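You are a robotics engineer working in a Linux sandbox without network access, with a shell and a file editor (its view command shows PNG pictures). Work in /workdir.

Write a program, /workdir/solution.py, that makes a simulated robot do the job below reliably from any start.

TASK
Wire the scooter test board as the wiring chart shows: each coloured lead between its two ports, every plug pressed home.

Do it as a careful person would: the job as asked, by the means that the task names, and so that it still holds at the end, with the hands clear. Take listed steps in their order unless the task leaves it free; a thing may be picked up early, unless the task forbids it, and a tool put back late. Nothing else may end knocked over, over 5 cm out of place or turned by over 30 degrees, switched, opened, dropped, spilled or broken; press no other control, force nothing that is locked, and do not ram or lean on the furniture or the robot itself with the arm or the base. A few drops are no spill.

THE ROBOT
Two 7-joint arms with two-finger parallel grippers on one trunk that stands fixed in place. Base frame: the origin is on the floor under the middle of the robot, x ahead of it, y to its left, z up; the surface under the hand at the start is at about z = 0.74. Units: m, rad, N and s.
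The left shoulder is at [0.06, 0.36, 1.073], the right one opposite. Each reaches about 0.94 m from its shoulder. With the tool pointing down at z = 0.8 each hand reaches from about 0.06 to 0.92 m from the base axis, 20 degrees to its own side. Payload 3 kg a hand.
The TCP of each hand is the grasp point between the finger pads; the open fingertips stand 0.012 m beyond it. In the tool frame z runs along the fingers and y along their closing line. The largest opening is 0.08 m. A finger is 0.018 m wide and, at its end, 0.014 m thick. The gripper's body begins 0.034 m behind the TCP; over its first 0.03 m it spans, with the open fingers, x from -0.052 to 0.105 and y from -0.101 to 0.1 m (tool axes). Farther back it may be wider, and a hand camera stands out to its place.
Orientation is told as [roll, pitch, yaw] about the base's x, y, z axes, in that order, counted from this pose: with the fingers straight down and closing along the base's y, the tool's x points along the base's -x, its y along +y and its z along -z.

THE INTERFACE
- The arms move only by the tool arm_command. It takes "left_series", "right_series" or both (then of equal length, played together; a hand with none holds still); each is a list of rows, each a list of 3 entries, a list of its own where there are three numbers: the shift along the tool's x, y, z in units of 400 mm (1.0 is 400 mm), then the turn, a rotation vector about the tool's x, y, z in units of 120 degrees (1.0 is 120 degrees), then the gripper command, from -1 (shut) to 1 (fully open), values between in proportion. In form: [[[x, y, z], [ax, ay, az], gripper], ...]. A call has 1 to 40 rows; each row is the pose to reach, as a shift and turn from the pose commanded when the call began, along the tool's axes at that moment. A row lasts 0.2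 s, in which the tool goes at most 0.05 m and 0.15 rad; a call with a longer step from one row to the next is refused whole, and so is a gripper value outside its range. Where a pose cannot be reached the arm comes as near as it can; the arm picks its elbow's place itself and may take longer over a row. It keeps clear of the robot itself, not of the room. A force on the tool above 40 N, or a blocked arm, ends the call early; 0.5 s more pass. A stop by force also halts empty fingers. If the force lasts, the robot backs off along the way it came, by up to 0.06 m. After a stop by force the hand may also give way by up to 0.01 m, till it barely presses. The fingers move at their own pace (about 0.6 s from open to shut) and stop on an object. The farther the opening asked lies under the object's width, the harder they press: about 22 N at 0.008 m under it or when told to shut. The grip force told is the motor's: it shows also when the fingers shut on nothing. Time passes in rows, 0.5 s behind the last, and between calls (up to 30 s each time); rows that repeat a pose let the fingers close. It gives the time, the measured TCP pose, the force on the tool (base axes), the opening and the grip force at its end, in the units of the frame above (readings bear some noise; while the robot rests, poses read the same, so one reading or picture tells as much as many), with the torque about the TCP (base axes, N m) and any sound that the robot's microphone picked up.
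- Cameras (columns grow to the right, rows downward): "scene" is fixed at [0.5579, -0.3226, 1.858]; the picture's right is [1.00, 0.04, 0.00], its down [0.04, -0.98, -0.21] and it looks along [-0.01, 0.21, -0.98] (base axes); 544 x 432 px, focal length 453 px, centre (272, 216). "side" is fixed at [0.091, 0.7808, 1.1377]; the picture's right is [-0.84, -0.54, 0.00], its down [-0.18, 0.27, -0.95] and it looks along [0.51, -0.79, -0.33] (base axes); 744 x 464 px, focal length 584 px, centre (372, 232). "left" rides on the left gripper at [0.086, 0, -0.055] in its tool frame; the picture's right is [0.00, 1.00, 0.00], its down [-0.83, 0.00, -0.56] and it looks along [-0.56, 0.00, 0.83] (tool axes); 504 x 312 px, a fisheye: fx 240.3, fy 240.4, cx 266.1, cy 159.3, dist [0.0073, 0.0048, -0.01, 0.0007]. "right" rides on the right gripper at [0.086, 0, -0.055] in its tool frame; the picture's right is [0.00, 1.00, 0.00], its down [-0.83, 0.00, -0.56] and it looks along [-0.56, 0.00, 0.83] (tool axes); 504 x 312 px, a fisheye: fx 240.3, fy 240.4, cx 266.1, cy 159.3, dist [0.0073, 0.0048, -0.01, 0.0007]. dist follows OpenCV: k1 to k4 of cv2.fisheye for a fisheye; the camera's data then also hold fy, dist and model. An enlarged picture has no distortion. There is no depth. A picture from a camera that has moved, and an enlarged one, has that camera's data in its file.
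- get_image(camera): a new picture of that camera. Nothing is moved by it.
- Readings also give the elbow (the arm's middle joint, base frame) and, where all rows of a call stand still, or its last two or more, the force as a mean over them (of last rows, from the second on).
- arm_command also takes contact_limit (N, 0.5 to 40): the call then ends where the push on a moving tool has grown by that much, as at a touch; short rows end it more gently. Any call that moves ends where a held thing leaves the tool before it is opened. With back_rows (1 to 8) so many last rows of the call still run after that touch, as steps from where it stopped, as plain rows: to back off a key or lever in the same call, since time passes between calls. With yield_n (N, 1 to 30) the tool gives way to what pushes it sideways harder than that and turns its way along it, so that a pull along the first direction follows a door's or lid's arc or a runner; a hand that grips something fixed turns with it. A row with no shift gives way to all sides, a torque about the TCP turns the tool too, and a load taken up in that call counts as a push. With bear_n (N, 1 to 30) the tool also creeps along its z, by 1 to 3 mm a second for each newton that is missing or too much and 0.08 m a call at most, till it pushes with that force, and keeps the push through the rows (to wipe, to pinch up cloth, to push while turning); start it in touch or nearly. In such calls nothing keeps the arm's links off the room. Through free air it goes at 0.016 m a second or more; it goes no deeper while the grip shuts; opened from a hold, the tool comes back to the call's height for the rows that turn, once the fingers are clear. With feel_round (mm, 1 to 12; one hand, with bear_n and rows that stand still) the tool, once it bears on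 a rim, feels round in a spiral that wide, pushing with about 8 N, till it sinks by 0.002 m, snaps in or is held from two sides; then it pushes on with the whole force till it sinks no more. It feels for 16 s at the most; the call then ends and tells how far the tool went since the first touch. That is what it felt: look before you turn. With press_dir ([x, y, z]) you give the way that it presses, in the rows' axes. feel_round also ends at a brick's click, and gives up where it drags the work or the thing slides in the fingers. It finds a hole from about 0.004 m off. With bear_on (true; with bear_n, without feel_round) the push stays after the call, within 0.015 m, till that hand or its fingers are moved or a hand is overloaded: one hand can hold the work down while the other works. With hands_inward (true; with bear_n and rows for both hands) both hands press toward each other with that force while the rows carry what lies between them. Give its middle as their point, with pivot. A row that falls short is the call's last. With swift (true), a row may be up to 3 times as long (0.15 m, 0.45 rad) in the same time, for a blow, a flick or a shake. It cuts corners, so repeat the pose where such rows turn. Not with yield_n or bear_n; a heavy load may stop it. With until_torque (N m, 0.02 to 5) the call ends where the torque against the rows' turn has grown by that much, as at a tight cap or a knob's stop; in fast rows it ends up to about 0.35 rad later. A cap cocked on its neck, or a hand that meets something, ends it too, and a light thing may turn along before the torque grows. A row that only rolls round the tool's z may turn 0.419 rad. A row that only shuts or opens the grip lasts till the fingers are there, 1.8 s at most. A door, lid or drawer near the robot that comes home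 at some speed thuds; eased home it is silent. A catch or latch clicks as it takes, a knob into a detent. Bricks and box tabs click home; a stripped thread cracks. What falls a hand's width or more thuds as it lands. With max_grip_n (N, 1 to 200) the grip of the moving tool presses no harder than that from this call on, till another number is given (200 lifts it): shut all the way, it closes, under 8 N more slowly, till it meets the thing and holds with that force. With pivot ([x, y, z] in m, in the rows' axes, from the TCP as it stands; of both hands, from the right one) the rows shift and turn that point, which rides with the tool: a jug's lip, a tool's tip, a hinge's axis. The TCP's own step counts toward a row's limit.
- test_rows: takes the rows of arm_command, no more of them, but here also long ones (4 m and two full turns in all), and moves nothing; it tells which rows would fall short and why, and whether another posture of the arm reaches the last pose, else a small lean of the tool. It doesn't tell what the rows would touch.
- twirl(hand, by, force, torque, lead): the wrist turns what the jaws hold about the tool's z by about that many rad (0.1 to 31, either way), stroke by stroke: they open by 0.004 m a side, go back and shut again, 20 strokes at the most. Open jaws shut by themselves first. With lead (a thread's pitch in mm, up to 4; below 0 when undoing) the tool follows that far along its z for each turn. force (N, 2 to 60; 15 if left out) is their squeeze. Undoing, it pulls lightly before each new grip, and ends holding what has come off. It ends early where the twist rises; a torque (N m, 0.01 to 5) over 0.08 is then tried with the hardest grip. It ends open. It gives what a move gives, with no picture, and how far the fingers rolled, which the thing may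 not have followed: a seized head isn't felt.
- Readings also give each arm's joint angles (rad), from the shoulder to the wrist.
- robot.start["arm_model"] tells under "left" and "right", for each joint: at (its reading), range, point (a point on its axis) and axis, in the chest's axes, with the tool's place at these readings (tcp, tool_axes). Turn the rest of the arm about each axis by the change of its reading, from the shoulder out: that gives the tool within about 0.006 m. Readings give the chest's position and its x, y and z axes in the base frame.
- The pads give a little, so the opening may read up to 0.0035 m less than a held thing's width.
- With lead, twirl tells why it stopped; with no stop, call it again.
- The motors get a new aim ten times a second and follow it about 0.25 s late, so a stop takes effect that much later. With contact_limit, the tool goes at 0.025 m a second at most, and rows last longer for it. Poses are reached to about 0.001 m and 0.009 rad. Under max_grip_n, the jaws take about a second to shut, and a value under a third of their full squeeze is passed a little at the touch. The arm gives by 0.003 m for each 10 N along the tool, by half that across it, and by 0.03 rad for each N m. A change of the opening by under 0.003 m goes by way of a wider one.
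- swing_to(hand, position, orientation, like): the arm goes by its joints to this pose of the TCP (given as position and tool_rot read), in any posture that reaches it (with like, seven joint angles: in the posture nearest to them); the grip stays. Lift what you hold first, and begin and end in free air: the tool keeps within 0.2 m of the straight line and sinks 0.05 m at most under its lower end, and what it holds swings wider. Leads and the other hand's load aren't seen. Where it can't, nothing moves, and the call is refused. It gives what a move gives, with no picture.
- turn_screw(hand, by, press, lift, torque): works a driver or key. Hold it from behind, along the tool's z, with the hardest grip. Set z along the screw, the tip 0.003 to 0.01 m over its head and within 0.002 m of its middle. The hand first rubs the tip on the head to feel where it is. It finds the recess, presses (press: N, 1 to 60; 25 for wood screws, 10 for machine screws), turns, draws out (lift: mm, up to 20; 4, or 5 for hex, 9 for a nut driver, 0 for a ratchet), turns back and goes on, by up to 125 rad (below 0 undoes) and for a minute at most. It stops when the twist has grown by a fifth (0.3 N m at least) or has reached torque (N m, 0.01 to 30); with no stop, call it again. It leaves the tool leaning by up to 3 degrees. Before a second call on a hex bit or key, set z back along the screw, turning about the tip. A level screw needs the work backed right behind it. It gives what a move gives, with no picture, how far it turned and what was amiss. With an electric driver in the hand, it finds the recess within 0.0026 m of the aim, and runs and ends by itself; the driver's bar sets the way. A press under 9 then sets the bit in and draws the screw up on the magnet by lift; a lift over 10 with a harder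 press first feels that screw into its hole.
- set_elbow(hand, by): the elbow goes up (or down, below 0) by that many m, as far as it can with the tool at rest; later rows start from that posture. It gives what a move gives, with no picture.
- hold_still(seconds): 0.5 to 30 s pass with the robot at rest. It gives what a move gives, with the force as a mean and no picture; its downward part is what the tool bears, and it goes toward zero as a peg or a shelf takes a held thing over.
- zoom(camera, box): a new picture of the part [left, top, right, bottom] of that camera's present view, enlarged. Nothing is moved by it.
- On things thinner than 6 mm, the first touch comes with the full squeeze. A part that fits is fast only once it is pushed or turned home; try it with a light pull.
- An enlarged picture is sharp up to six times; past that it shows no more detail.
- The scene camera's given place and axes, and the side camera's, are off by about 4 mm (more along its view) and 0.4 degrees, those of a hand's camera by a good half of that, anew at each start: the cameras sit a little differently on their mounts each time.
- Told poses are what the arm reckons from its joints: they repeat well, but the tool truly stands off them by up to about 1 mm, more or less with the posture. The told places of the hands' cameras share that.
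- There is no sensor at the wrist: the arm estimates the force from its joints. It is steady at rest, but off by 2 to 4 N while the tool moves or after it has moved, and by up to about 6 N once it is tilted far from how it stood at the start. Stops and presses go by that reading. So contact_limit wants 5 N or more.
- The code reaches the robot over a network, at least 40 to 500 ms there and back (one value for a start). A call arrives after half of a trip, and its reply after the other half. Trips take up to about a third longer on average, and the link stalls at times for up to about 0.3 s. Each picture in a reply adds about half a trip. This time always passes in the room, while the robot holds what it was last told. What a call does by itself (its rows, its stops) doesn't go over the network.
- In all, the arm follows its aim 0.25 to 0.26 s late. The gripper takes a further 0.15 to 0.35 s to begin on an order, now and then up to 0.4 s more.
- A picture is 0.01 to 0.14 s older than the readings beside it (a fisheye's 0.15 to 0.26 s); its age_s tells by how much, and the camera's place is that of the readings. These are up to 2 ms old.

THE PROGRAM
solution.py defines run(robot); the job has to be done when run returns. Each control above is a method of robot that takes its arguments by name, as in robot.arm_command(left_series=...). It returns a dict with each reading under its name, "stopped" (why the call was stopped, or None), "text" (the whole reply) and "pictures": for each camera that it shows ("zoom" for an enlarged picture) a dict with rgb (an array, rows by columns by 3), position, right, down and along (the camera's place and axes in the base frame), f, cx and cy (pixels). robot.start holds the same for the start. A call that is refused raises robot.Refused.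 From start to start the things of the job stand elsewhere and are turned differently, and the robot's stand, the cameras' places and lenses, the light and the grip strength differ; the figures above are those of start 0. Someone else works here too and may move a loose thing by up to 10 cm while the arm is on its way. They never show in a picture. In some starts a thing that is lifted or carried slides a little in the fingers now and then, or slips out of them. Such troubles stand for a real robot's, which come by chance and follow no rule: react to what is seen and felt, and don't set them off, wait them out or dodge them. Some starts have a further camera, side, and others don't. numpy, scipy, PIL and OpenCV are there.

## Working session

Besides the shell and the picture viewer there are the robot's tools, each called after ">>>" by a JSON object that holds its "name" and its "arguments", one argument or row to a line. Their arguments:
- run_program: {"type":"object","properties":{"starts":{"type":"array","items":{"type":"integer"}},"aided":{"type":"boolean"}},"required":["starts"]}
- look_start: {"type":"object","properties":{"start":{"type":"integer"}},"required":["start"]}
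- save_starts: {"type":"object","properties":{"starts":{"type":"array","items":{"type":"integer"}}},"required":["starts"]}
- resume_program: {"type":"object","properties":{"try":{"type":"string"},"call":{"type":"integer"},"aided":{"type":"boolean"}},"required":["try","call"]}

Start 0 reads:
time: 0.0
left_position: [0.673, 0.1745, 1.0318]
left_tool_rot: [0.0, 0.0, 0.0]
left_force: [0.0, 0.0, 0.0]
left_ft_torque: [0.0, 0.0, 0.0]
left_width: 0.0799
left_grip_force: 0.2
left_joint angles: [0.209, 0.312, 0.094, 1.754, -0.033, 1.075, 0.314]
left_elbow: [0.2299, 0.3159, 1.3481]
right_position: [0.4593, -0.2575, 1.0795]
right_tool_rot: [-0.002, -0.002, 0.004]
right_force: [0.0, 0.0, 0.0]
right_ft_torque: [0.0, 0.0, 0.0]
right_width: 0.0799
right_grip_force: 0.1
right_joint angles: [0.108, -0.422, 0.133, 2.482, 0.059, 1.079, 0.197]
right_elbow: [0.0042, -0.355, 1.395]
chest position: [0.0, -0.0, 1.073]
chest axes: [[1.0, 0.0, 0.0], [0.0, 1.0, 0.0], [0.0, 0.0, 1.0]]
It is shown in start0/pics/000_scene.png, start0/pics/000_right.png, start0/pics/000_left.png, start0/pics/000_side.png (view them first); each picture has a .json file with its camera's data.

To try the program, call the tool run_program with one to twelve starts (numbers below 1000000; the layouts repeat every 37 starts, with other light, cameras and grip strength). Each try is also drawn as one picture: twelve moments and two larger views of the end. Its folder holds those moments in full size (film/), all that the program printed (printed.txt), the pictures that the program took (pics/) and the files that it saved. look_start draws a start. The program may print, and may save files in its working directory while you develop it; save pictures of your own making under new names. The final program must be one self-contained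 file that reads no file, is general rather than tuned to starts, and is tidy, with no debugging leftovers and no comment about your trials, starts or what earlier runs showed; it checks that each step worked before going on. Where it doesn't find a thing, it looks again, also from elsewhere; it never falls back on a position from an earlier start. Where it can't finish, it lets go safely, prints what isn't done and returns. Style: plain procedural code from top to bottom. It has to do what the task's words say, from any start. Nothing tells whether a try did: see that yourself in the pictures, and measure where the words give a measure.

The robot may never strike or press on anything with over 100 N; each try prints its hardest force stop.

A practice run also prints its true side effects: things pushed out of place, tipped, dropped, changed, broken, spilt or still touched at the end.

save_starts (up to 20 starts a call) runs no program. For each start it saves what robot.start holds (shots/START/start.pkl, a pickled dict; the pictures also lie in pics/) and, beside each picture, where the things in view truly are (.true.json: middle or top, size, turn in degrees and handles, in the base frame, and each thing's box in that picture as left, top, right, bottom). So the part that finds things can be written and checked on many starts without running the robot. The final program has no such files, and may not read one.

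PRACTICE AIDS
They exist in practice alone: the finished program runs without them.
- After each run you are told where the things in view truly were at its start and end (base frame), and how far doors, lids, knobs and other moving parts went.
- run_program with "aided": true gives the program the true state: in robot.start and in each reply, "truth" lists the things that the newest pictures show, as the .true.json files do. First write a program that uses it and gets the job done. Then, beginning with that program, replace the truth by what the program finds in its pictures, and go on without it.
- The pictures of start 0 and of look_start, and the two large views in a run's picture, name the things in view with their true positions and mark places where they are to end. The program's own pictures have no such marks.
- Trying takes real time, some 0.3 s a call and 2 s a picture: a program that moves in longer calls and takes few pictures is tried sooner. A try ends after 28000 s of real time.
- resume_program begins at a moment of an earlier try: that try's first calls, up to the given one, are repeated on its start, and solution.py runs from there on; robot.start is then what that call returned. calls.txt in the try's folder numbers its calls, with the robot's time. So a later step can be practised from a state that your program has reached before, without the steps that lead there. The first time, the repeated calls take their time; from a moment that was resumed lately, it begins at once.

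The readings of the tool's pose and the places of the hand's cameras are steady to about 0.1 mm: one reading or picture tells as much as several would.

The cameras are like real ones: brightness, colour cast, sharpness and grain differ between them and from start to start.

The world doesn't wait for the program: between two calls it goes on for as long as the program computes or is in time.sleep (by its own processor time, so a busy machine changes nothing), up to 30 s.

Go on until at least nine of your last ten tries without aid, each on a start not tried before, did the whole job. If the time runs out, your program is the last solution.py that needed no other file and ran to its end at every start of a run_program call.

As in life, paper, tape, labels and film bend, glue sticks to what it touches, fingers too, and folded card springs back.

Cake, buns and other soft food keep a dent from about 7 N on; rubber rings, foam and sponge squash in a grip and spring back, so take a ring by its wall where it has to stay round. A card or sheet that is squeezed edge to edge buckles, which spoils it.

```bash
cd /workdir; ls -laR . | head -50; cat start0/pics/*.json; nproc; free -g; python3 -c "import sys, cv2, numpy, scipy; print(sys.version, cv2.__version__, numpy.__version__, scipy.__version__)"
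```

```text
.:
total 16
drwxr-xr-x  4 agent agent 4096 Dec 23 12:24 .
drwxr-xr-x 22 root  root  4096 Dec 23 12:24 ..
drwxr-xr-x  2 agent agent 4096 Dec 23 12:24 pics
drwxr-xr-x  3 agent agent 4096 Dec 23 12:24 start0

./pics:
total 8
drwxr-xr-x 2 agent agent 4096 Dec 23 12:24 .
drwxr-xr-x 4 agent agent 4096 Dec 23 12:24 ..

./start0:
total 12
drwxr-xr-x 3 agent agent 4096 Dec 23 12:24 .
drwxr-xr-x 4 agent agent 4096 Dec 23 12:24 ..
drwxr-xr-x 2 agent agent 4096 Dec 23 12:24 pics

./start0/pics:
total 1452
drwxr-xr-x 2 agent agent   4096 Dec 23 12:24 .
drwxr-xr-x 3 agent agent   4096 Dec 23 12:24 ..
-rw-r--r-- 1 agent agent    268 Jan  1  1970 000_left.json
-rw-r--r-- 1 agent agent 267772 Jan  1  1970 000_left.png
-rw-r--r-- 1 agent agent    269 Jan  1  1970 000_right.json
-rw-r--r-- 1 agent agent 276418 Jan  1  1970 000_right.png
-rw-r--r-- 1 agent agent    197 Jan  1  1970 000_scene.json
-rw-r--r-- 1 agent agent 376794 Jan  1  1970 000_scene.png
-rw-r--r-- 1 agent agent    198 Jan  1  1970 000_side.json
-rw-r--r-- 1 agent agent 533055 Jan  1  1970 000_side.png
{"position": [0.5873, 0.175, 1.0868], "right": [0.0004, 1.0, 0.0001], "down": [0.8268, -0.0004, 0.5625], "along": [0.5625, -0.0002, -0.8268], "f": 240.3, "cx": 266.1, "cy": 159.3, "fy": 240.4, "dist": [0.0073, 0.0048, -0.01, 0.0007], "model": "fisheye", "age_s": 0.23}{"position": [0.3735, -0.2584, 1.1335], "right": [-0.0034, 1.0, -0.0007], "down": [0.8264, 0.0031, 0.563], "along": [0.563, 0.0014, -0.8265], "f": 240.3, "cx": 266.1, "cy": 159.3, "fy": 240.4, "dist": [0.0073, 0.0048, -0.01, 0.0007], "model": "fisheye", "age_s": 0.228}{"position": [0.5579, -0.3226, 1.858], "right": [0.9993, 0.0387, 0.0], "down": [0.0378, -0.9764, -0.2125], "along": [-0.0082, 0.2123, -0.9772], "f": 452.7, "cx": 272.0, "cy": 216.0, "age_s":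 0.107}{"position": [0.091, 0.7808, 1.1377], "right": [-0.8409, -0.5412, 0.0], "down": [-0.1767, 0.2745, -0.9452], "along": [0.5115, -0.7948, -0.3265], "f": 584.0, "cx": 372.0, "cy": 232.0, "age_s": 0.119}2
               total        used        free      shared  buff/cache   available
Mem:               3           0           3           0           0           3
Swap:              0           0           0
3.13.15 (main, Aug  5 2026, 12:25:43) [GCC 15.3.0] 4.12.0 2.3.5 1.16.1
```

View /workdir/start0/pics/000_scene.png

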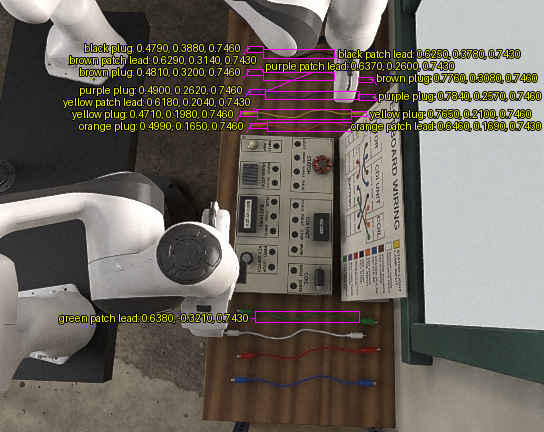

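View /workdir/start0/pics/000_right.png

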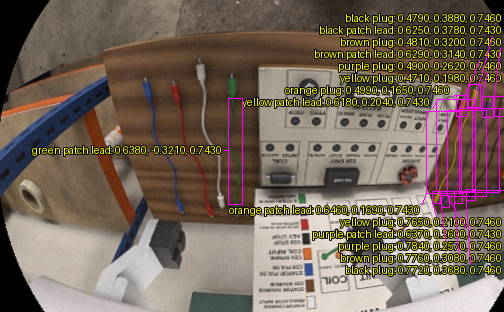

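View /workdir/start0/pics/000_left.png

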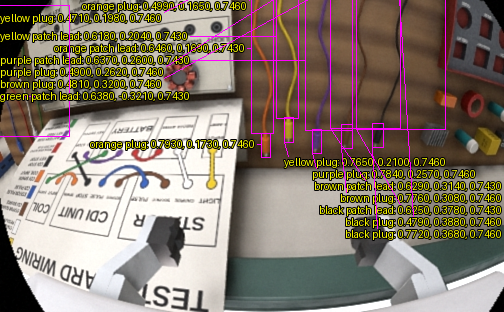

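View /workdir/start0/pics/000_side.png

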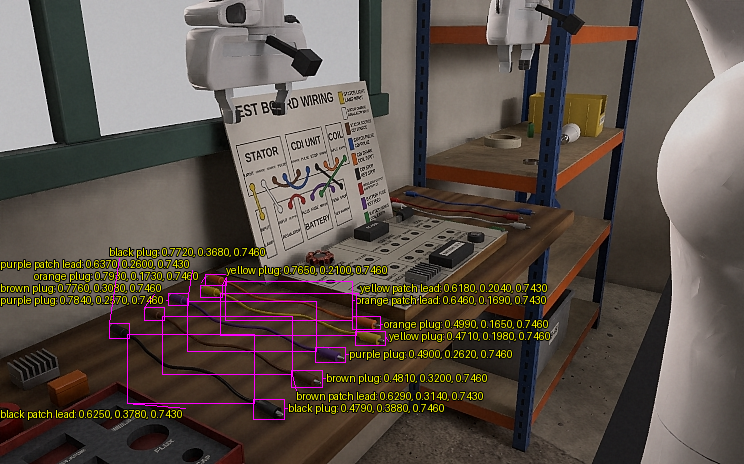

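>>> {"name": "save_starts", "arguments": {
  "starts": [0,1,2,3,4,5,6,7,8,9,10,11,12,13,14,15,16,17,18,19]
}}

```text
shots/0: start.pkl, pics/000_scene.true.json, pics/000_right.true.json, pics/000_left.true.json, pics/000_side.true.json
shots/1: start.pkl, pics/000_scene.true.json, pics/000_right.true.json, pics/000_left.true.json, pics/000_side.true.json
shots/2: start.pkl, pics/000_scene.true.json, pics/000_right.true.json, pics/000_left.true.json, pics/000_side.true.json
shots/3: start.pkl, pics/000_scene.true.json, pics/000_right.true.json, pics/000_left.true.json, pics/000_side.true.json
shots/4: start.pkl, pics/000_scene.true.json, pics/000_right.true.json, pics/000_left.true.json, pics/000_side.true.json
shots/5: start.pkl, pics/000_scene.true.json, pics/000_right.true.json, pics/000_left.true.json, pics/000_side.true.json
shots/6: start.pkl, pics/000_scene.true.json, pics/000_right.true.json, pics/000_left.true.json, pics/000_side.true.json
shots/7: start.pkl, pics/000_scene.true.json, pics/000_right.true.json, pics/000_left.true.json, pics/000_side.true.json
shots/8: start.pkl, pics/000_scene.true.json, pics/000_right.true.json, pics/000_left.true.json, pics/000_side.true.json
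shots/9: start.pkl, pics/000_scene.true.json, pics/000_right.true.json, pics/000_left.true.json, pics/000_side.true.json
shots/10: start.pkl, pics/000_scene.true.json, pics/000_right.true.json, pics/000_left.true.json, pics/000_side.true.json
shots/11: start.pkl, pics/000_scene.true.json, pics/000_right.true.json, pics/000_left.true.json, pics/000_side.true.json
shots/12: start.pkl, pics/000_scene.true.json, pics/000_right.true.json, pics/000_left.true.json, pics/000_side.true.json
shots/13: start.pkl, pics/000_scene.true.json, pics/000_right.true.json, pics/000_left.true.json, pics/000_side.true.json
shots/14: start.pkl, pics/000_scene.true.json, pics/000_right.true.json, pics/000_left.true.json, pics/000_side.true.json
shots/15: start.pkl, pics/000_scene.true.json, pics/000_right.true.json, pics/000_left.true.json, pics/000_side.true.json
shots/16: start.pkl, pics/000_scene.true.json, pics/000_right.true.json, pics/000_left.true.json, pics/000_side.true.json
shots/17: start.pkl, pics/000_scene.true.json, pics/000_right.true.json, pics/000_left.true.json, pics/000_side.true.json
shots/18: start.pkl, pics/000_scene.true.json, pics/000_right.true.json, pics/000_left.true.json, pics/000_side.true.json
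shots/19: start.pkl, pics/000_scene.true.json, pics/000_right.true.json, pics/000_left.true.json, pics/000_side.true.json
```

```bash
cd /workdir; ls -la shots/0 shots/0/pics; cat shots/0/pics/000_scene.true.json; echo; python3 -c "
import pickle
s=pickle.load(open('shots/0/start.pkl','rb'))
for k,v in s.items():
    if k=='pictures':
        for c,p in v.items(): print(c,{a:(b if a!='rgb' else b.shape) for a,b in p.items()})
    else: print(k,':',v)
"
```

```text
shots/0:
total 2640
drwxr-xr-x  3 agent agent    4096 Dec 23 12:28 .
drwxr-xr-x 22 agent agent    4096 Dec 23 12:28 ..
drwxr-xr-x  2 agent agent    4096 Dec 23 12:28 pics
-rw-r--r--  1 agent agent 2689349 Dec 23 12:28 start.pkl

shots/0/pics:
total 1416
drwxr-xr-x 2 agent agent   4096 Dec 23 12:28 .
drwxr-xr-x 3 agent agent   4096 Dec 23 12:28 ..
-rw-r--r-- 1 agent agent    268 Jan  1  1970 000_left.json
-rw-r--r-- 1 agent agent 244346 Jan  1  1970 000_left.png
-rw-r--r-- 1 agent agent   3025 Jan  1  1970 000_left.true.json
-rw-r--r-- 1 agent agent    269 Jan  1  1970 000_right.json
-rw-r--r-- 1 agent agent 260678 Jan  1  1970 000_right.png
-rw-r--r-- 1 agent agent   2993 Jan  1  1970 000_right.true.json
-rw-r--r-- 1 agent agent    197 Jan  1  1970 000_scene.json
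-rw-r--r-- 1 agent agent 370326 Jan  1  1970 000_scene.png
-rw-r--r-- 1 agent agent   2956 Jan  1  1970 000_scene.true.json
-rw-r--r-- 1 agent agent    198 Jan  1  1970 000_side.json
-rw-r--r-- 1 agent agent 527209 Jan  1  1970 000_side.png
-rw-r--r-- 1 agent agent   3000 Jan  1  1970 000_side.true.json
{"time_s": 0.0, "things": [{"name": "orange patch lead", "centre": [0.646, 0.169, 0.743], "corners": [[0.52, 0.166, 0.746], [0.52, 0.166, 0.746], [0.772, 0.172, 0.746], [0.772, 0.172, 0.746]], "top_z": 0.746, "box": [267, 122, 351, 131]}, {"name": "orange plug", "centre": [0.499, 0.165, 0.746], "size": [0.013, 0.013, 0.045], "yaw": -88.0, "tilt": 90, "foot_top_z": [0.74, 0.753], "box": [250, 123, 267, 128]}, {"name": "orange plug", "centre": [0.793, 0.173, 0.746], "size": [0.013, 0.013, 0.045], "yaw": -88.0, "tilt": 90, "foot_top_z": [0.74, 0.753]}, {"name": "yellow patch lead", "centre": [0.618, 0.204, 0.743], "corners": [[0.492, 0.199, 0.746], [0.492, 0.199, 0.746], [0.744, 0.209, 0.746], [0.744, 0.209, 0.746]], "top_z": 0.746, "box": [257, 109, 351, 119]}, {"name": "yellow plug", "centre": [0.471, 0.198, 0.746], "size": [0.013, 0.013, 0.045], "yaw": -88.0, "tilt": 90, "foot_top_z": [0.74, 0.753], "box": [240, 111, 257, 116]}, {"name": "yellow plug", "centre": [0.765, 0.21, 0.746], "size": [0.013, 0.013, 0.045], "yaw": -88.0, "tilt": 90, "foot_top_z": [0.74, 0.753], "box": [351, 111, 366, 116]}, {"name": "purple patch lead", "centre": [0.637, 0.26, 0.743], "corners": [[0.511, 0.262, 0.746], [0.511, 0.262, 0.746], [0.763, 0.257, 0.746], [0.763, 0.257, 0.746]], "top_z": 0.746, "box": [265, 91, 359, 99]}, {"name": "purple plug", "centre": [0.49, 0.262, 0.746], "size": [0.013, 0.013, 0.045], "yaw": -91.0, "tilt": 90, "foot_top_z": [0.74, 0.753], "box": [249, 89, 265, 94]},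 {"name": "purple plug", "centre": [0.784, 0.257, 0.746], "size": [0.013, 0.013, 0.045], "yaw": -91.0, "tilt": 90, "foot_top_z": [0.74, 0.753], "box": [358, 94, 375, 100]}, {"name": "brown patch lead", "centre": [0.629, 0.314, 0.743], "corners": [[0.503, 0.319, 0.746], [0.503, 0.319, 0.746], [0.754, 0.309, 0.746], [0.754, 0.309, 0.746]], "top_z": 0.746, "box": [263, 72, 334, 80]}, {"name": "brown plug", "centre": [0.481, 0.32, 0.746], "size": [0.013, 0.013, 0.045], "yaw": -92.0, "tilt": 90, "foot_top_z": [0.74, 0.753], "box": [247, 69, 263, 75]}, {"name": "brown plug", "centre": [0.776, 0.308, 0.746], "size": [0.013, 0.013, 0.045], "yaw": -92.0, "tilt": 90, "foot_top_z": [0.74, 0.753], "box": [358, 77, 372, 82]}, {"name": "black patch lead", "centre": [0.625, 0.378, 0.743], "corners": [[0.5, 0.387, 0.746], [0.5, 0.387, 0.746], [0.751, 0.369, 0.746], [0.751, 0.369, 0.746]], "top_z": 0.746, "box": [263, 49, 334, 58]}, {"name": "black plug", "centre": [0.479, 0.388, 0.746], "size": [0.013, 0.013, 0.045], "yaw": -94.0, "tilt": 90, "foot_top_z": [0.74, 0.753], "box": [247, 46, 263, 52]}, {"name": "black plug", "centre": [0.772, 0.368, 0.746], "size": [0.013, 0.013, 0.045], "yaw": -94.0, "tilt": 90, "foot_top_z": [0.74, 0.753]}, {"name": "green patch lead", "centre": [0.638, -0.321, 0.743], "corners": [[0.512, -0.316, 0.746], [0.512, -0.316, 0.746], [0.764, -0.326, 0.746], [0.764, -0.326, 0.746]], "top_z": 0.746, "box": [255, 311, 359, 322]}]}
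stopped : None
text : time: 0.0
left_position: [0.673, 0.1745, 1.0318]
left_tool_rot: [0.0, 0.0, 0.0]
left_force: [0.0, 0.0, 0.0]
left_ft_torque: [0.0, 0.0, 0.0]
left_width: 0.0799
left_grip_force: 0.2
left_joint angles: [0.209, 0.312, 0.094, 1.754, -0.033, 1.075, 0.314]
left_elbow: [0.2299, 0.3159, 1.3481]
right_position: [0.4593, -0.2575, 1.0795]
right_tool_rot: [-0.002, -0.002, 0.004]
right_force: [0.0, 0.0, 0.0]
right_ft_torque: [0.0, 0.0, 0.0]
right_width: 0.0799
right_grip_force: 0.1
right_joint angles: [0.108, -0.422, 0.133, 2.482, 0.059, 1.079, 0.197]
right_elbow: [0.0042, -0.355, 1.395]
chest position: [0.0, -0.0, 1.073]
chest axes: [[1.0, 0.0, 0.0], [0.0, 1.0, 0.0], [0.0, 0.0, 1.0]]
time : 0.0
left_position : [0.673, 0.1745, 1.0318]
left_tool_rot : [0.0, 0.0, 0.0]
left_force : [0.0, 0.0, 0.0]
left_ft_torque : [0.0, 0.0, 0.0]
left_width : 0.0799
left_grip_force : 0.2
left_joint angles : [0.209, 0.312, 0.094, 1.754, -0.033, 1.075, 0.314]
left_elbow : [0.2299, 0.3159, 1.3481]
right_position : [0.4593, -0.2575, 1.0795]
right_tool_rot : [-0.002, -0.002, 0.004]
right_force : [0.0, 0.0, 0.0]
right_ft_torque : [0.0, 0.0, 0.0]
right_width : 0.0799
right_grip_force : 0.1
right_joint angles : [0.108, -0.422, 0.133, 2.482, 0.059, 1.079, 0.197]
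right_elbow : [0.0042, -0.355, 1.395]
chest position : [0.0, -0.0, 1.073]
chest axes : [[1.0, 0.0, 0.0], [0.0, 1.0, 0.0], [0.0, 0.0, 1.0]]
scene {'position': array([ 0.5579, -0.3226,  1.858 ]), 'right': array([0.9993, 0.0387, 0.    ]), 'down': array([ 0.0378, -0.9764, -0.2125]), 'along': array([-0.0082,  0.2123, -0.9772]), 'f': 452.7, 'cx': 272.0, 'cy': 216.0, 'age_s': 0.107, 'rgb': (432, 544, 3)}
right {'position': array([ 0.3735, -0.2584,  1.1335]), 'right': array([-3.4e-03,  1.0e+00, -7.0e-04]), 'down': array([0.8264, 0.0031, 0.563 ]), 'along': array([ 0.563 ,  0.0014, -0.8265]), 'f': 240.3, 'cx': 266.1, 'cy': 159.3, 'fy': 240.4, 'dist': array([ 0.0073,  0.0048, -0.01  ,  0.0007]), 'model': 'fisheye', 'age_s': 0.228, 'rgb': (312, 504, 3)}
left {'position': array([0.5873, 0.175 , 1.0868]), 'right': array([4.e-04, 1.e+00, 1.e-04]), 'down': array([ 8.268e-01, -4.000e-04,  5.625e-01]), 'along': array([ 5.625e-01, -2.000e-04, -8.268e-01]), 'f': 240.3, 'cx': 266.1, 'cy': 159.3, 'fy': 240.4, 'dist': array([ 0.0073,  0.0048, -0.01  ,  0.0007]), 'model': 'fisheye', 'age_s': 0.23, 'rgb': (312, 504, 3)}
side {'position': array([0.091 , 0.7808, 1.1377]), 'right': array([-0.8409, -0.5412,  0.    ]), 'down': array([-0.1767,  0.2745, -0.9452]), 'along': array([ 0.5115, -0.7948, -0.3265]), 'f': 584.0, 'cx': 372.0, 'cy': 232.0, 'age_s': 0.119, 'rgb': (464, 744, 3)}
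arm_model : {'left': {'at': [0.20996, 0.31259, 0.09355, 1.7544, -0.03264, 1.076, 0.31416], 'range': [[-2.86234, 2.86234], [-1.72788, 1.72788], [-2.86234, 2.86234], [0.10472, 3.03687], [-2.86234, 2.86234], [-0.57596, 3.12414], [-3.64774, 2.07694]], 'point': [[0.06, 0.36, 0.0], [0.06, 0.36, 0.0], [0.155, 0.3397, 0.3007], [0.2299, 0.3159, 0.2754], [0.5893, 0.2018, 0.1657], [0.5893, 0.2018, 0.1657], [0.673, 0.1745, 0.0587]], 'axis': [[0.0, 0.0, -1.0], [0.2085, 0.978, 0.0], [-0.3007, 0.0641, -0.9516], [0.2945, 0.9552, -0.0287], [-0.8369, 0.2724, 0.4747], [0.3094, 0.9509, 0.0], [-0.0001, 0.0001, 1.0]], 'slides': [False, False, False, False, False, False, False], 'tcp': [0.673, 0.1745, -0.0413], 'tool_axes': [[-1.0, 0.0004, -0.0001], [0.0004, 1.0, -0.0001], [0.0001, -0.0001, -1.0]]}, 'right': {'at': [0.10873, -0.42272, 0.13247, 2.48168, 0.06021, 1.07931, 0.19792], 'range': [[-2.86234, 2.86234], [-1.72788, 1.72788], [-2.86234, 2.86234], [0.10472, 3.03687], [-2.86234, 2.86234], [-0.57596, 3.12414], [-3.64774, 2.07694]], 'point': [[0.06, -0.36, 0.0], [0.06, -0.36, 0.0], [-0.0689, -0.3741, 0.2882], [0.0041, -0.3551, 0.3217], [0.373, -0.2749, 0.2134], [0.373, -0.2749, 0.2134], [0.4593, -0.2574, 0.1065]], 'axis': [[0.0, 0.0, 1.0], [-0.1085, 0.9941, 0.0], [-0.4078, -0.0445, 0.912], [-0.2273, 0.9723, -0.0542], [0.8643, 0.1758, -0.4713], [-0.1999, 0.9798, -0.0011], [0.001, -0.001, -1.0]], 'slides': [False, False, False, False, False, False, False], 'tcp': [0.4594, -0.2575, 0.0065], 'tool_axes': [[-1.0, -0.0034, -0.001], [-0.0034, 1.0, -0.001], [0.001, -0.001, -1.0]]}}
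```

```bash
cd /workdir; mkdir -p v; cat > mont.py <<'E'
import sys, cv2, numpy as np
def mont(files, out, cols=3, scale=1.0):
    ims=[cv2.imread(f) if isinstance(f,str) else f for f in files]
    ims=[cv2.resize(i,None,fx=scale,fy=scale,interpolation=cv2.INTER_CUBIC if scale>1 else cv2.INTER_AREA) for i in ims]
    h=max(i.shape[0] for i in ims); w=max(i.shape[1] for i in ims)
    rows=(len(ims)+cols-1)//cols
    M=np.zeros((rows*h,cols*w,3),np.uint8)
    for k,i in enumerate(ims):
        r,c=divmod(k,cols); M[r*h:r*h+i.shape[0],c*w:c*w+i.shape[1]]=i
    cv2.imwrite(out,M)
if __name__=='__main__':
    mont(sys.argv[4:],sys.argv[1],int(sys.argv[2]),float(sys.argv[3]))
E
python3 mont.py v/a.png 3 1 shots/{0,1,2,3,4,5,6,7,8}/pics/000_scene.png
python3 mont.py v/b.png 2 1 shots/{0,1,2,3,4,5}/pics/000_side.png
python3 - <<'E'
import json,glob
for s in range(20):
    seen={}
    for f in glob.glob(f'shots/{s}/pics/*.true.json'):
        for t in json.load(open(f))['things']:
            seen[(t['name'],tuple(t['centre']))]=t
    print(s,[(k[0].replace(' patch lead',''),k[1]) for k in seen if 'plug' not in k[0]])
E
```

```text
0 [('orange', (0.646, 0.169, 0.743)), ('yellow', (0.618, 0.204, 0.743)), ('purple', (0.637, 0.26, 0.743)), ('brown', (0.629, 0.314, 0.743)), ('black', (0.625, 0.378, 0.743)), ('green', (0.638, -0.321, 0.743))]
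1 [('orange', (0.601, 0.162, 0.743)), ('yellow', (0.629, 0.234, 0.743)), ('purple', (0.635, 0.277, 0.743)), ('brown', (0.632, 0.329, 0.743)), ('black', (0.619, 0.379, 0.743)), ('green', (0.65, -0.316, 0.743))]
2 [('orange', (0.612, 0.231, 0.743)), ('yellow', (0.591, 0.276, 0.743)), ('purple', (0.565, 0.332, 0.743)), ('brown', (0.6, 0.373, 0.743)), ('black', (0.536, 0.411, 0.743)), ('green', (0.55, -0.268, 0.743))]
3 [('orange', (0.651, 0.108, 0.743)), ('yellow', (0.698, 0.168, 0.743)), ('purple', (0.645, 0.229, 0.743)), ('brown', (0.71, 0.277, 0.743)), ('black', (0.642, 0.332, 0.743)), ('green', (0.686, -0.378, 0.743))]
4 [('orange', (0.758, 0.232, 0.743)), ('yellow', (0.713, 0.253, 0.743)), ('purple', (0.739, 0.294, 0.743)), ('brown', (0.75, 0.351, 0.743)), ('black', (0.759, 0.436, 0.743)), ('green', (0.715, -0.27, 0.743))]
5 [('orange', (0.673, 0.219, 0.743)), ('yellow', (0.712, 0.287, 0.743)), ('purple', (0.638, 0.313, 0.743)), ('brown', (0.654, 0.361, 0.743)), ('black', (0.697, 0.413, 0.743)), ('green', (0.668, -0.268, 0.743))]
6 [('orange', (0.649, 0.117, 0.743)), ('yellow', (0.607, 0.167, 0.743)), ('purple', (0.659, 0.225, 0.743)), ('brown', (0.616, 0.273, 0.743)), ('black', (0.598, 0.357, 0.743)), ('green', (0.628, -0.364, 0.743))]
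7 [('orange', (0.608, 0.224, 0.743)), ('yellow', (0.576, 0.266, 0.743)), ('purple', (0.552, 0.319, 0.743)), ('brown', (0.606, 0.372, 0.743)), ('black', (0.589, 0.446, 0.743)), ('green', (0.602, -0.257, 0.743))]
8 [('orange', (0.701, 0.13, 0.743)), ('yellow', (0.639, 0.179, 0.743)), ('purple', (0.698, 0.232, 0.743)), ('brown', (0.696, 0.279, 0.743)), ('black', (0.646, 0.342, 0.743)), ('green', (0.703, -0.361, 0.743))]
9 [('orange', (0.742, 0.127, 0.743)), ('yellow', (0.737, 0.176, 0.743)), ('purple', (0.699, 0.207, 0.743)), ('brown', (0.717, 0.242, 0.743)), ('black', (0.687, 0.285, 0.743)), ('green', (0.722, -0.359, 0.743))]
10 [('orange', (0.564, 0.278, 0.743)), ('yellow', (0.546, 0.34, 0.743)), ('purple', (0.569, 0.387, 0.743)), ('brown', (0.542, 0.423, 0.743)), ('black', (0.592, 0.495, 0.743)), ('green', (0.545, -0.217, 0.743))]
11 [('orange', (0.543, 0.234, 0.743)), ('yellow', (0.546, 0.284, 0.743)), ('purple', (0.567, 0.318, 0.743)), ('brown', (0.563, 0.412, 0.744)), ('black', (0.586, 0.432, 0.743)), ('green', (0.611, -0.249, 0.744))]
12 [('orange', (0.612, 0.189, 0.743)), ('yellow', (0.605, 0.235, 0.743)), ('purple', (0.607, 0.283, 0.743)), ('brown', (0.614, 0.316, 0.743)), ('black', (0.626, 0.374, 0.743)), ('green', (0.606, -0.326, 0.743))]
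13 [('orange', (0.682, 0.136, 0.744)), ('yellow', (0.667, 0.145, 0.743)), ('purple', (0.673, 0.217, 0.743)), ('brown', (0.657, 0.253, 0.743)), ('black', (0.699, 0.335, 0.743)), ('green', (0.675, -0.371, 0.743))]
14 [('orange', (0.706, 0.225, 0.743)), ('yellow', (0.686, 0.265, 0.743)), ('purple', (0.754, 0.292, 0.743)), ('brown', (0.739, 0.416, 0.743)), ('black', (0.737, 0.428, 0.744)), ('green', (0.734, -0.279, 0.743))]
15 [('orange', (0.592, 0.241, 0.743)), ('yellow', (0.565, 0.276, 0.743)), ('purple', (0.552, 0.323, 0.743)), ('brown', (0.537, 0.413, 0.743)), ('black', (0.612, 0.434, 0.744)), ('green', (0.581, -0.267, 0.743))]
16 [('orange', (0.734, 0.175, 0.743)), ('yellow', (0.738, 0.221, 0.743)), ('purple', (0.713, 0.273, 0.743)), ('brown', (0.701, 0.328, 0.743)), ('black', (0.74, 0.407, 0.743)), ('green', (0.708, -0.322, 0.743))]
17 [('orange', (0.727, 0.23, 0.743)), ('yellow', (0.736, 0.274, 0.743)), ('purple', (0.743, 0.324, 0.743)), ('brown', (0.69, 0.366, 0.743)), ('black', (0.689, 0.421, 0.743)), ('green', (0.732, -0.28, 0.743))]
18 [('orange', (0.684, 0.335, 0.743)), ('yellow', (0.645, 0.38, 0.743)), ('purple', (0.662, 0.419, 0.743)), ('brown', (0.705, 0.477, 0.743)), ('black', (0.656, 0.561, 0.743)), ('green', (0.646, -0.157, 0.743))]
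19 [('orange', (0.692, 0.237, 0.743)), ('yellow', (0.762, 0.259, 0.743)), ('purple', (0.697, 0.306, 0.744)), ('brown', (0.761, 0.323, 0.744)), ('black', (0.725, 0.461, 0.743)), ('green', (0.707, -0.262, 0.743))]
```

View /workdir/v/a.png

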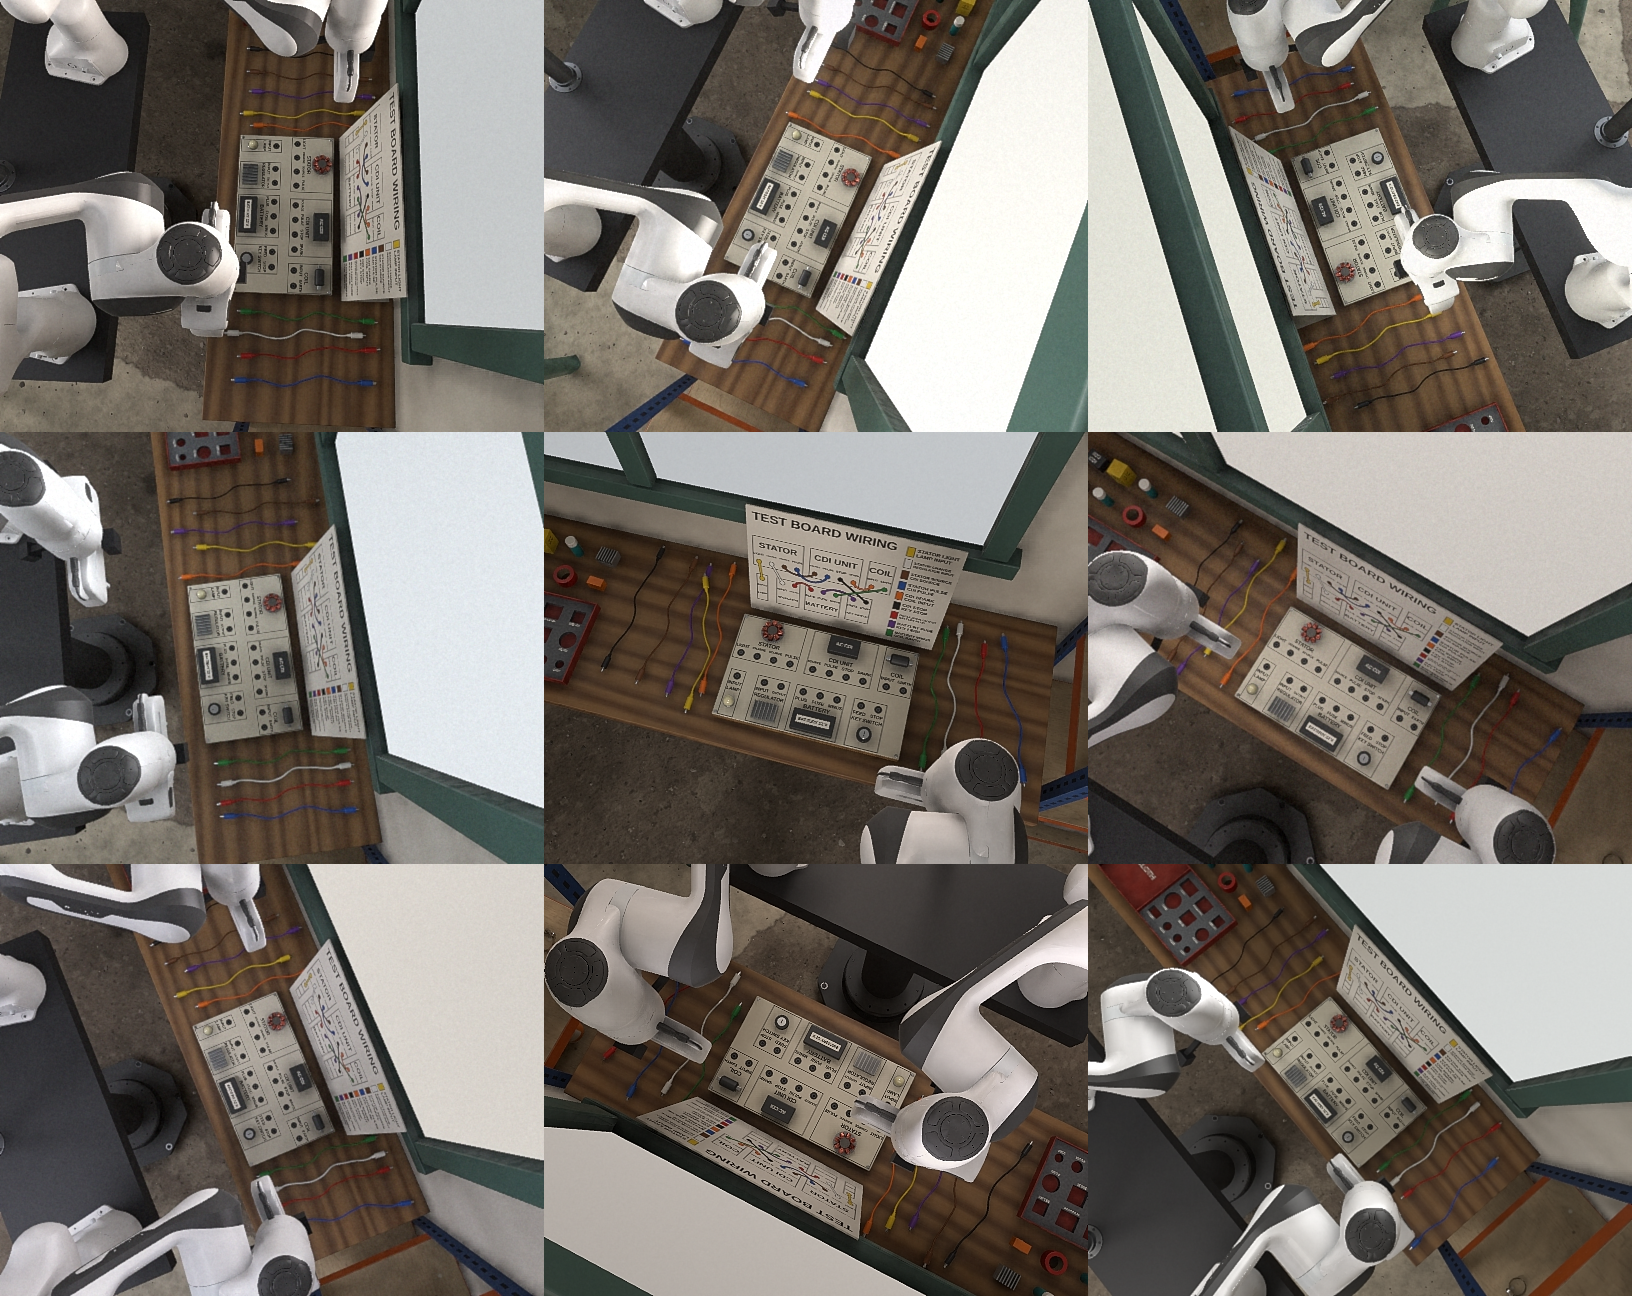

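View /workdir/v/b.png

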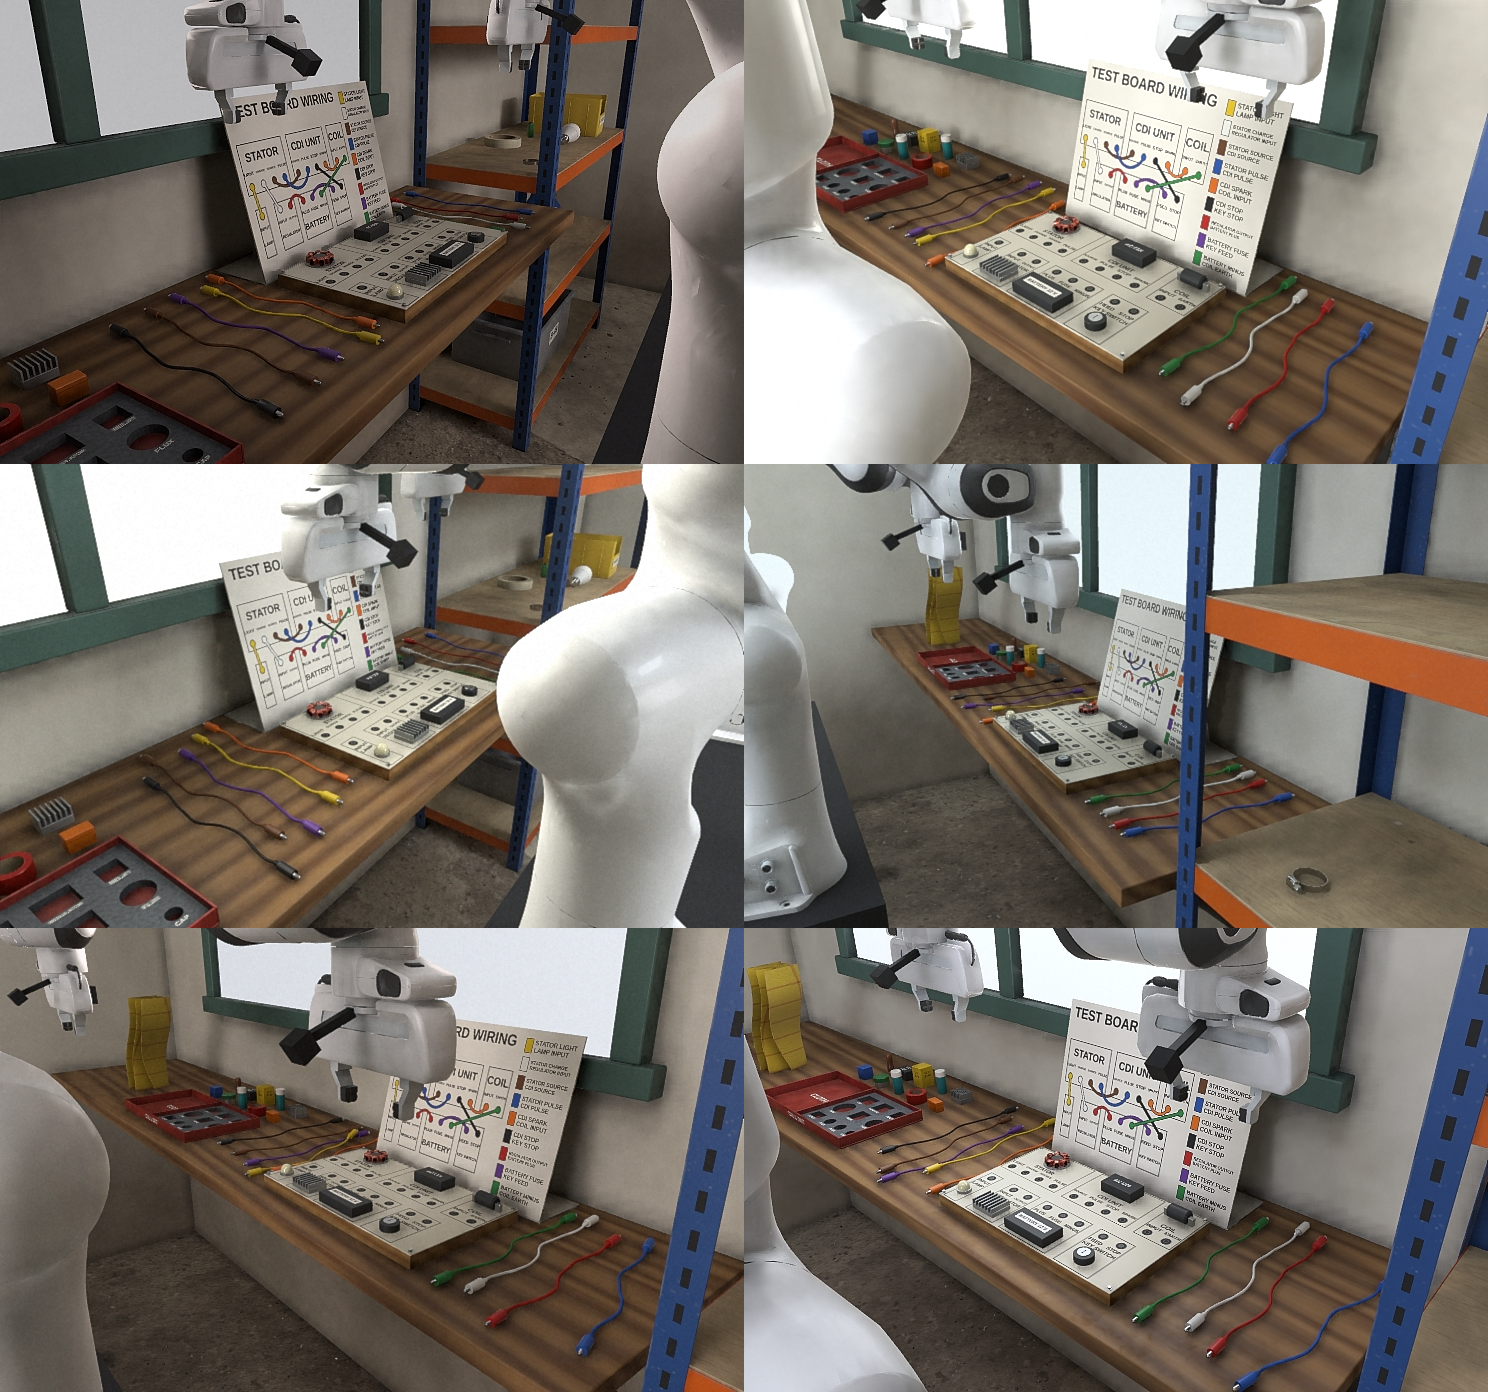

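>>> {"name": "save_starts", "arguments": {
  "starts": [20,21,22,23,24,25,26,27,28,29,30,31,32,33,34,35,36]
}}

```text
shots/20: start.pkl, pics/000_scene.true.json, pics/000_right.true.json, pics/000_left.true.json, pics/000_side.true.json
shots/21: start.pkl, pics/000_scene.true.json, pics/000_right.true.json, pics/000_left.true.json, pics/000_side.true.json
shots/22: start.pkl, pics/000_scene.true.json, pics/000_right.true.json, pics/000_left.true.json, pics/000_side.true.json
shots/23: start.pkl, pics/000_scene.true.json, pics/000_right.true.json, pics/000_left.true.json, pics/000_side.true.json
shots/24: start.pkl, pics/000_scene.true.json, pics/000_right.true.json, pics/000_left.true.json, pics/000_side.true.json
shots/25: start.pkl, pics/000_scene.true.json, pics/000_right.true.json, pics/000_left.true.json, pics/000_side.true.json
shots/26: start.pkl, pics/000_scene.true.json, pics/000_right.true.json, pics/000_left.true.json, pics/000_side.true.json
shots/27: start.pkl, pics/000_scene.true.json, pics/000_right.true.json, pics/000_left.true.json, pics/000_side.true.json
shots/28: start.pkl, pics/000_scene.true.json, pics/000_right.true.json, pics/000_left.true.json, pics/000_side.true.json
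shots/29: start.pkl, pics/000_scene.true.json, pics/000_right.true.json, pics/000_left.true.json, pics/000_side.true.json
shots/30: start.pkl, pics/000_scene.true.json, pics/000_right.true.json, pics/000_left.true.json, pics/000_side.true.json
shots/31: start.pkl, pics/000_scene.true.json, pics/000_right.true.json, pics/000_left.true.json, pics/000_side.true.json
shots/32: start.pkl, pics/000_scene.true.json, pics/000_right.true.json, pics/000_left.true.json, pics/000_side.true.json
shots/33: start.pkl, pics/000_scene.true.json, pics/000_right.true.json, pics/000_left.true.json, pics/000_side.true.json
shots/34: start.pkl, pics/000_scene.true.json, pics/000_right.true.json, pics/000_left.true.json, pics/000_side.true.json
shots/35: start.pkl, pics/000_scene.true.json, pics/000_right.true.json, pics/000_left.true.json, pics/000_side.true.json
shots/36: start.pkl, pics/000_scene.true.json, pics/000_right.true.json, pics/000_left.true.json, pics/000_side.true.json
```

```bash
cd /workdir; cat > solution.py <<'E'
import numpy as np, cv2
from scipy.spatial.transform import Rotation as Rot
R0=np.diag([-1.,1,-1])
def rot(rpy): return Rot.from_euler('xyz',rpy).as_matrix()@R0
def run(robot):
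    s=robot.start
    print(s.get('truth'))
    cur={h:(np.array(s[h+'_position']),rot(s[h+'_tool_rot'])) for h in ('left','right')}
    def move(h,p,R,g=1):
        p0,Ra=cur[h]
        d=Ra.T@(np.array(p)-p0); rv=Rot.from_matrix(Ra.T@R).as_rotvec()
        n=int(max(1,np.ceil(np.linalg.norm(d)/0.045),np.ceil(np.linalg.norm(rv)/0.14)))
        rows=[[list(d*k/n/0.4),list(rv*k/n/np.radians(120)),g] for k in range(1,n+1)]
        r=robot.arm_command(**{h+'_series':rows})
        cur[h]=(np.array(p),R)
        print(r['text']); print(list(r['pictures']))
        return r
    move('right',[0.45,-0.45,1.08],R0)
    move('left',[0.55,0.45,1.08],R0)
    robot.zoom(camera='scene',box=[220,125,350,215])
    robot.zoom(camera='scene',box=[220,210,350,300])
    robot.zoom(camera='side',box=[220,80,400,290])
    move('left',[0.62,-0.07,0.97],R0)
    robot.zoom(camera='left',box=[130,0,400,170])
    move('left',[0.62,-0.07,0.92],rot([0,-0.6,0]))
    robot.zoom(camera='left',box=[130,0,400,170])
    move('left',[0.62,-0.07,0.95],rot([0,0.55,0]))
    robot.zoom(camera='left',box=[130,60,400,230])
    move('left',[0.55,0.2,0.95],R0)
    move('left',[0.47,0.2,0.80],R0)
    robot.zoom(camera='left',box=[180,60,350,230])
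    move('left',[0.47,0.2,0.95],R0)
E
```

```text
(no output)
```

>>> {"name": "run_program", "arguments": {
  "starts": [0],
  "aided": true
}}

```text
start 0: the program ran to its end; ended at 17 s after 15 calls; force stops 0; side effects: none; picture: runs/003_start0/film.png
truly, at the start (base frame, m): orange patch lead middle [0.646, 0.169, 0.743]; orange plug middle [0.499, 0.165, 0.746], turned -88.0 degrees; orange plug middle [0.793, 0.173, 0.746], turned -88.0 degrees; yellow patch lead middle [0.618, 0.204, 0.743]; yellow plug middle [0.471, 0.198, 0.746], turned -88.0 degrees; yellow plug middle [0.765, 0.21, 0.746], turned -88.0 degrees; purple patch lead middle [0.637, 0.26, 0.743]; purple plug middle [0.49, 0.262, 0.746], turned -91.0 degrees; purple plug middle [0.784, 0.257, 0.746], turned -91.0 degrees; brown patch lead middle [0.629, 0.314, 0.743]; brown plug middle [0.481, 0.32, 0.746], turned -92.0 degrees; brown plug middle [0.776, 0.308, 0.746], turned -92.0 degrees; black patch lead middle [0.625, 0.378, 0.743]; black plug middle [0.479, 0.388, 0.746], turned -94.0 degrees; black plug middle [0.772, 0.368, 0.746], turned -94.0 degrees; green patch lead middle [0.638, -0.321, 0.743]
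truly, at the end (base frame, m): orange patch lead middle [0.646, 0.169, 0.743]; orange plug middle [0.499, 0.165, 0.746], turned -88.0 degrees; orange plug middle [0.793, 0.173, 0.746], turned -88.0 degrees; yellow patch lead middle [0.618, 0.204, 0.743]; yellow plug middle [0.471, 0.198, 0.746], turned -88.0 degrees; yellow plug middle [0.765, 0.21, 0.746], turned -88.0 degrees; purple patch lead middle [0.637, 0.26, 0.743]; purple plug middle [0.49, 0.262, 0.746], turned -91.0 degrees; purple plug middle [0.784, 0.257, 0.746], turned -91.0 degrees; brown patch lead middle [0.629, 0.314, 0.743]; brown plug middle [0.481, 0.32, 0.746], turned -92.0 degrees; brown plug middle [0.776, 0.308, 0.746], turned -92.0 degrees; black patch lead middle [0.625, 0.378, 0.743]; black plug middle [0.479, 0.388, 0.746], turned -94.0 degrees; black plug middle [0.772, 0.368, 0.746], turned -94.0 degrees; green patch lead middle [0.638, -0.321, 0.743]
 the tool's z of: [0.0, 0.0]
chest position: [0.0001, 0.0001, 1.073]
chest axes: [[1.0, 0.0, -0.0001], [0.0, 1.0, -0.0001], [0.0001, 0.0001, 1.0]]
[]
time: 14.3
left_position: [0.5496, 0.2002, 0.9503]
left_tool_rot: [0.0, -0.002, -0.002]
left_force: [1.1, -1.0, -2.0]
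left_ft_torque: [0.12, -0.04, -0.1]
left_width: 0.0799
left_grip_force: 0.1
left_joint angles: [0.297, 0.072, 0.017, 2.321, -0.003, 0.747, 0.316]
left_elbow: [0.1599, 0.3279, 1.3818]
right_position: [0.4502, -0.4502, 1.0794]
right_tool_rot: [0.0, 0.0, 0.004]
right_force: [-0.5, -0.7, -0.7]
right_ft_torque: [0.12, -0.12, -0.01]
right_width: 0.0799
right_grip_force: 0.1
right_joint angles: [-0.068, -0.464, -0.147, 2.515, -0.075, 1.087, -0.168]
right_elbow: [-0.0089, -0.3669, 1.3921]
left joints allow a turn about the tool's z of: [3.84, -1.745]
chest position: [0.0002, -0.0002, 1.073]
chest axes: [[1.0, 0.0001, -0.0002], [-0.0001, 1.0, 0.0002], [0.0002, -0.0002, 1.0]]
[]
time: 15.6
left_position: [0.4701, 0.2001, 0.7999]
left_tool_rot: [0.003, 0.0, 0.0]
left_force: [1.2, -0.2, 0.2]
left_ft_torque: [-0.03, 0.16, -0.24]
left_width: 0.0799
left_grip_force: 0.1
left_joint angles: [0.335, 0.283, 0.03, 2.58, -0.04, 0.281, 0.401]
left_elbow: [0.217, 0.303, 1.3529]
right_position: [0.4499, -0.4505, 1.0798]
right_tool_rot: [-0.001, -0.002, 0.004]
right_force: [-0.6, -1.2, 0.2]
right_ft_torque: [0.22, -0.08, 0.01]
right_width: 0.0799
right_grip_force: 0.1
right_joint angles: [-0.068, -0.464, -0.147, 2.515, -0.075, 1.087, -0.168]
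right_elbow: [-0.0089, -0.3669, 1.3921]
left joints allow a turn about the tool's z of: [4.887, -2.443]
chest position: [-0.0002, -0.0, 1.073]
chest axes: [[1.0, 0.0, 0.0002], [0.0, 1.0, 0.0], [-0.0002, 0.0, 1.0]]
[]
time: 17.1
left_position: [0.4696, 0.2002, 0.9493]
left_tool_rot: [0.003, 0.0, -0.002]
left_force: [1.3, -1.1, -1.8]
left_ft_torque: [0.11, -0.01, 0.08]
left_width: 0.0799
left_grip_force: 0.1
left_joint angles: [0.321, -0.129, 0.052, 2.571, 0.005, 0.7, 0.368]
left_elbow: [0.098, 0.3428, 1.3971]
right_position: [0.4503, -0.4504, 1.0797]
right_tool_rot: [-0.001, 0.0, 0.004]
right_force: [-0.6, -0.6, -0.6]
right_ft_torque: [0.14, -0.12, 0.02]
right_width: 0.0799
right_grip_force: 0.0
right_joint angles: [-0.068, -0.464, -0.147, 2.515, -0.075, 1.087, -0.168]
right_elbow: [-0.0089, -0.3669, 1.3921]
left joints allow a turn about the tool's z of: [4.014, -1.745]
chest position: [0.0001, -0.0, 1.073]
chest axes: [[1.0, 0.0, -0.0001], [0.0, 1.0, 0.0], [0.0001, 0.0, 1.0]]
[]
```

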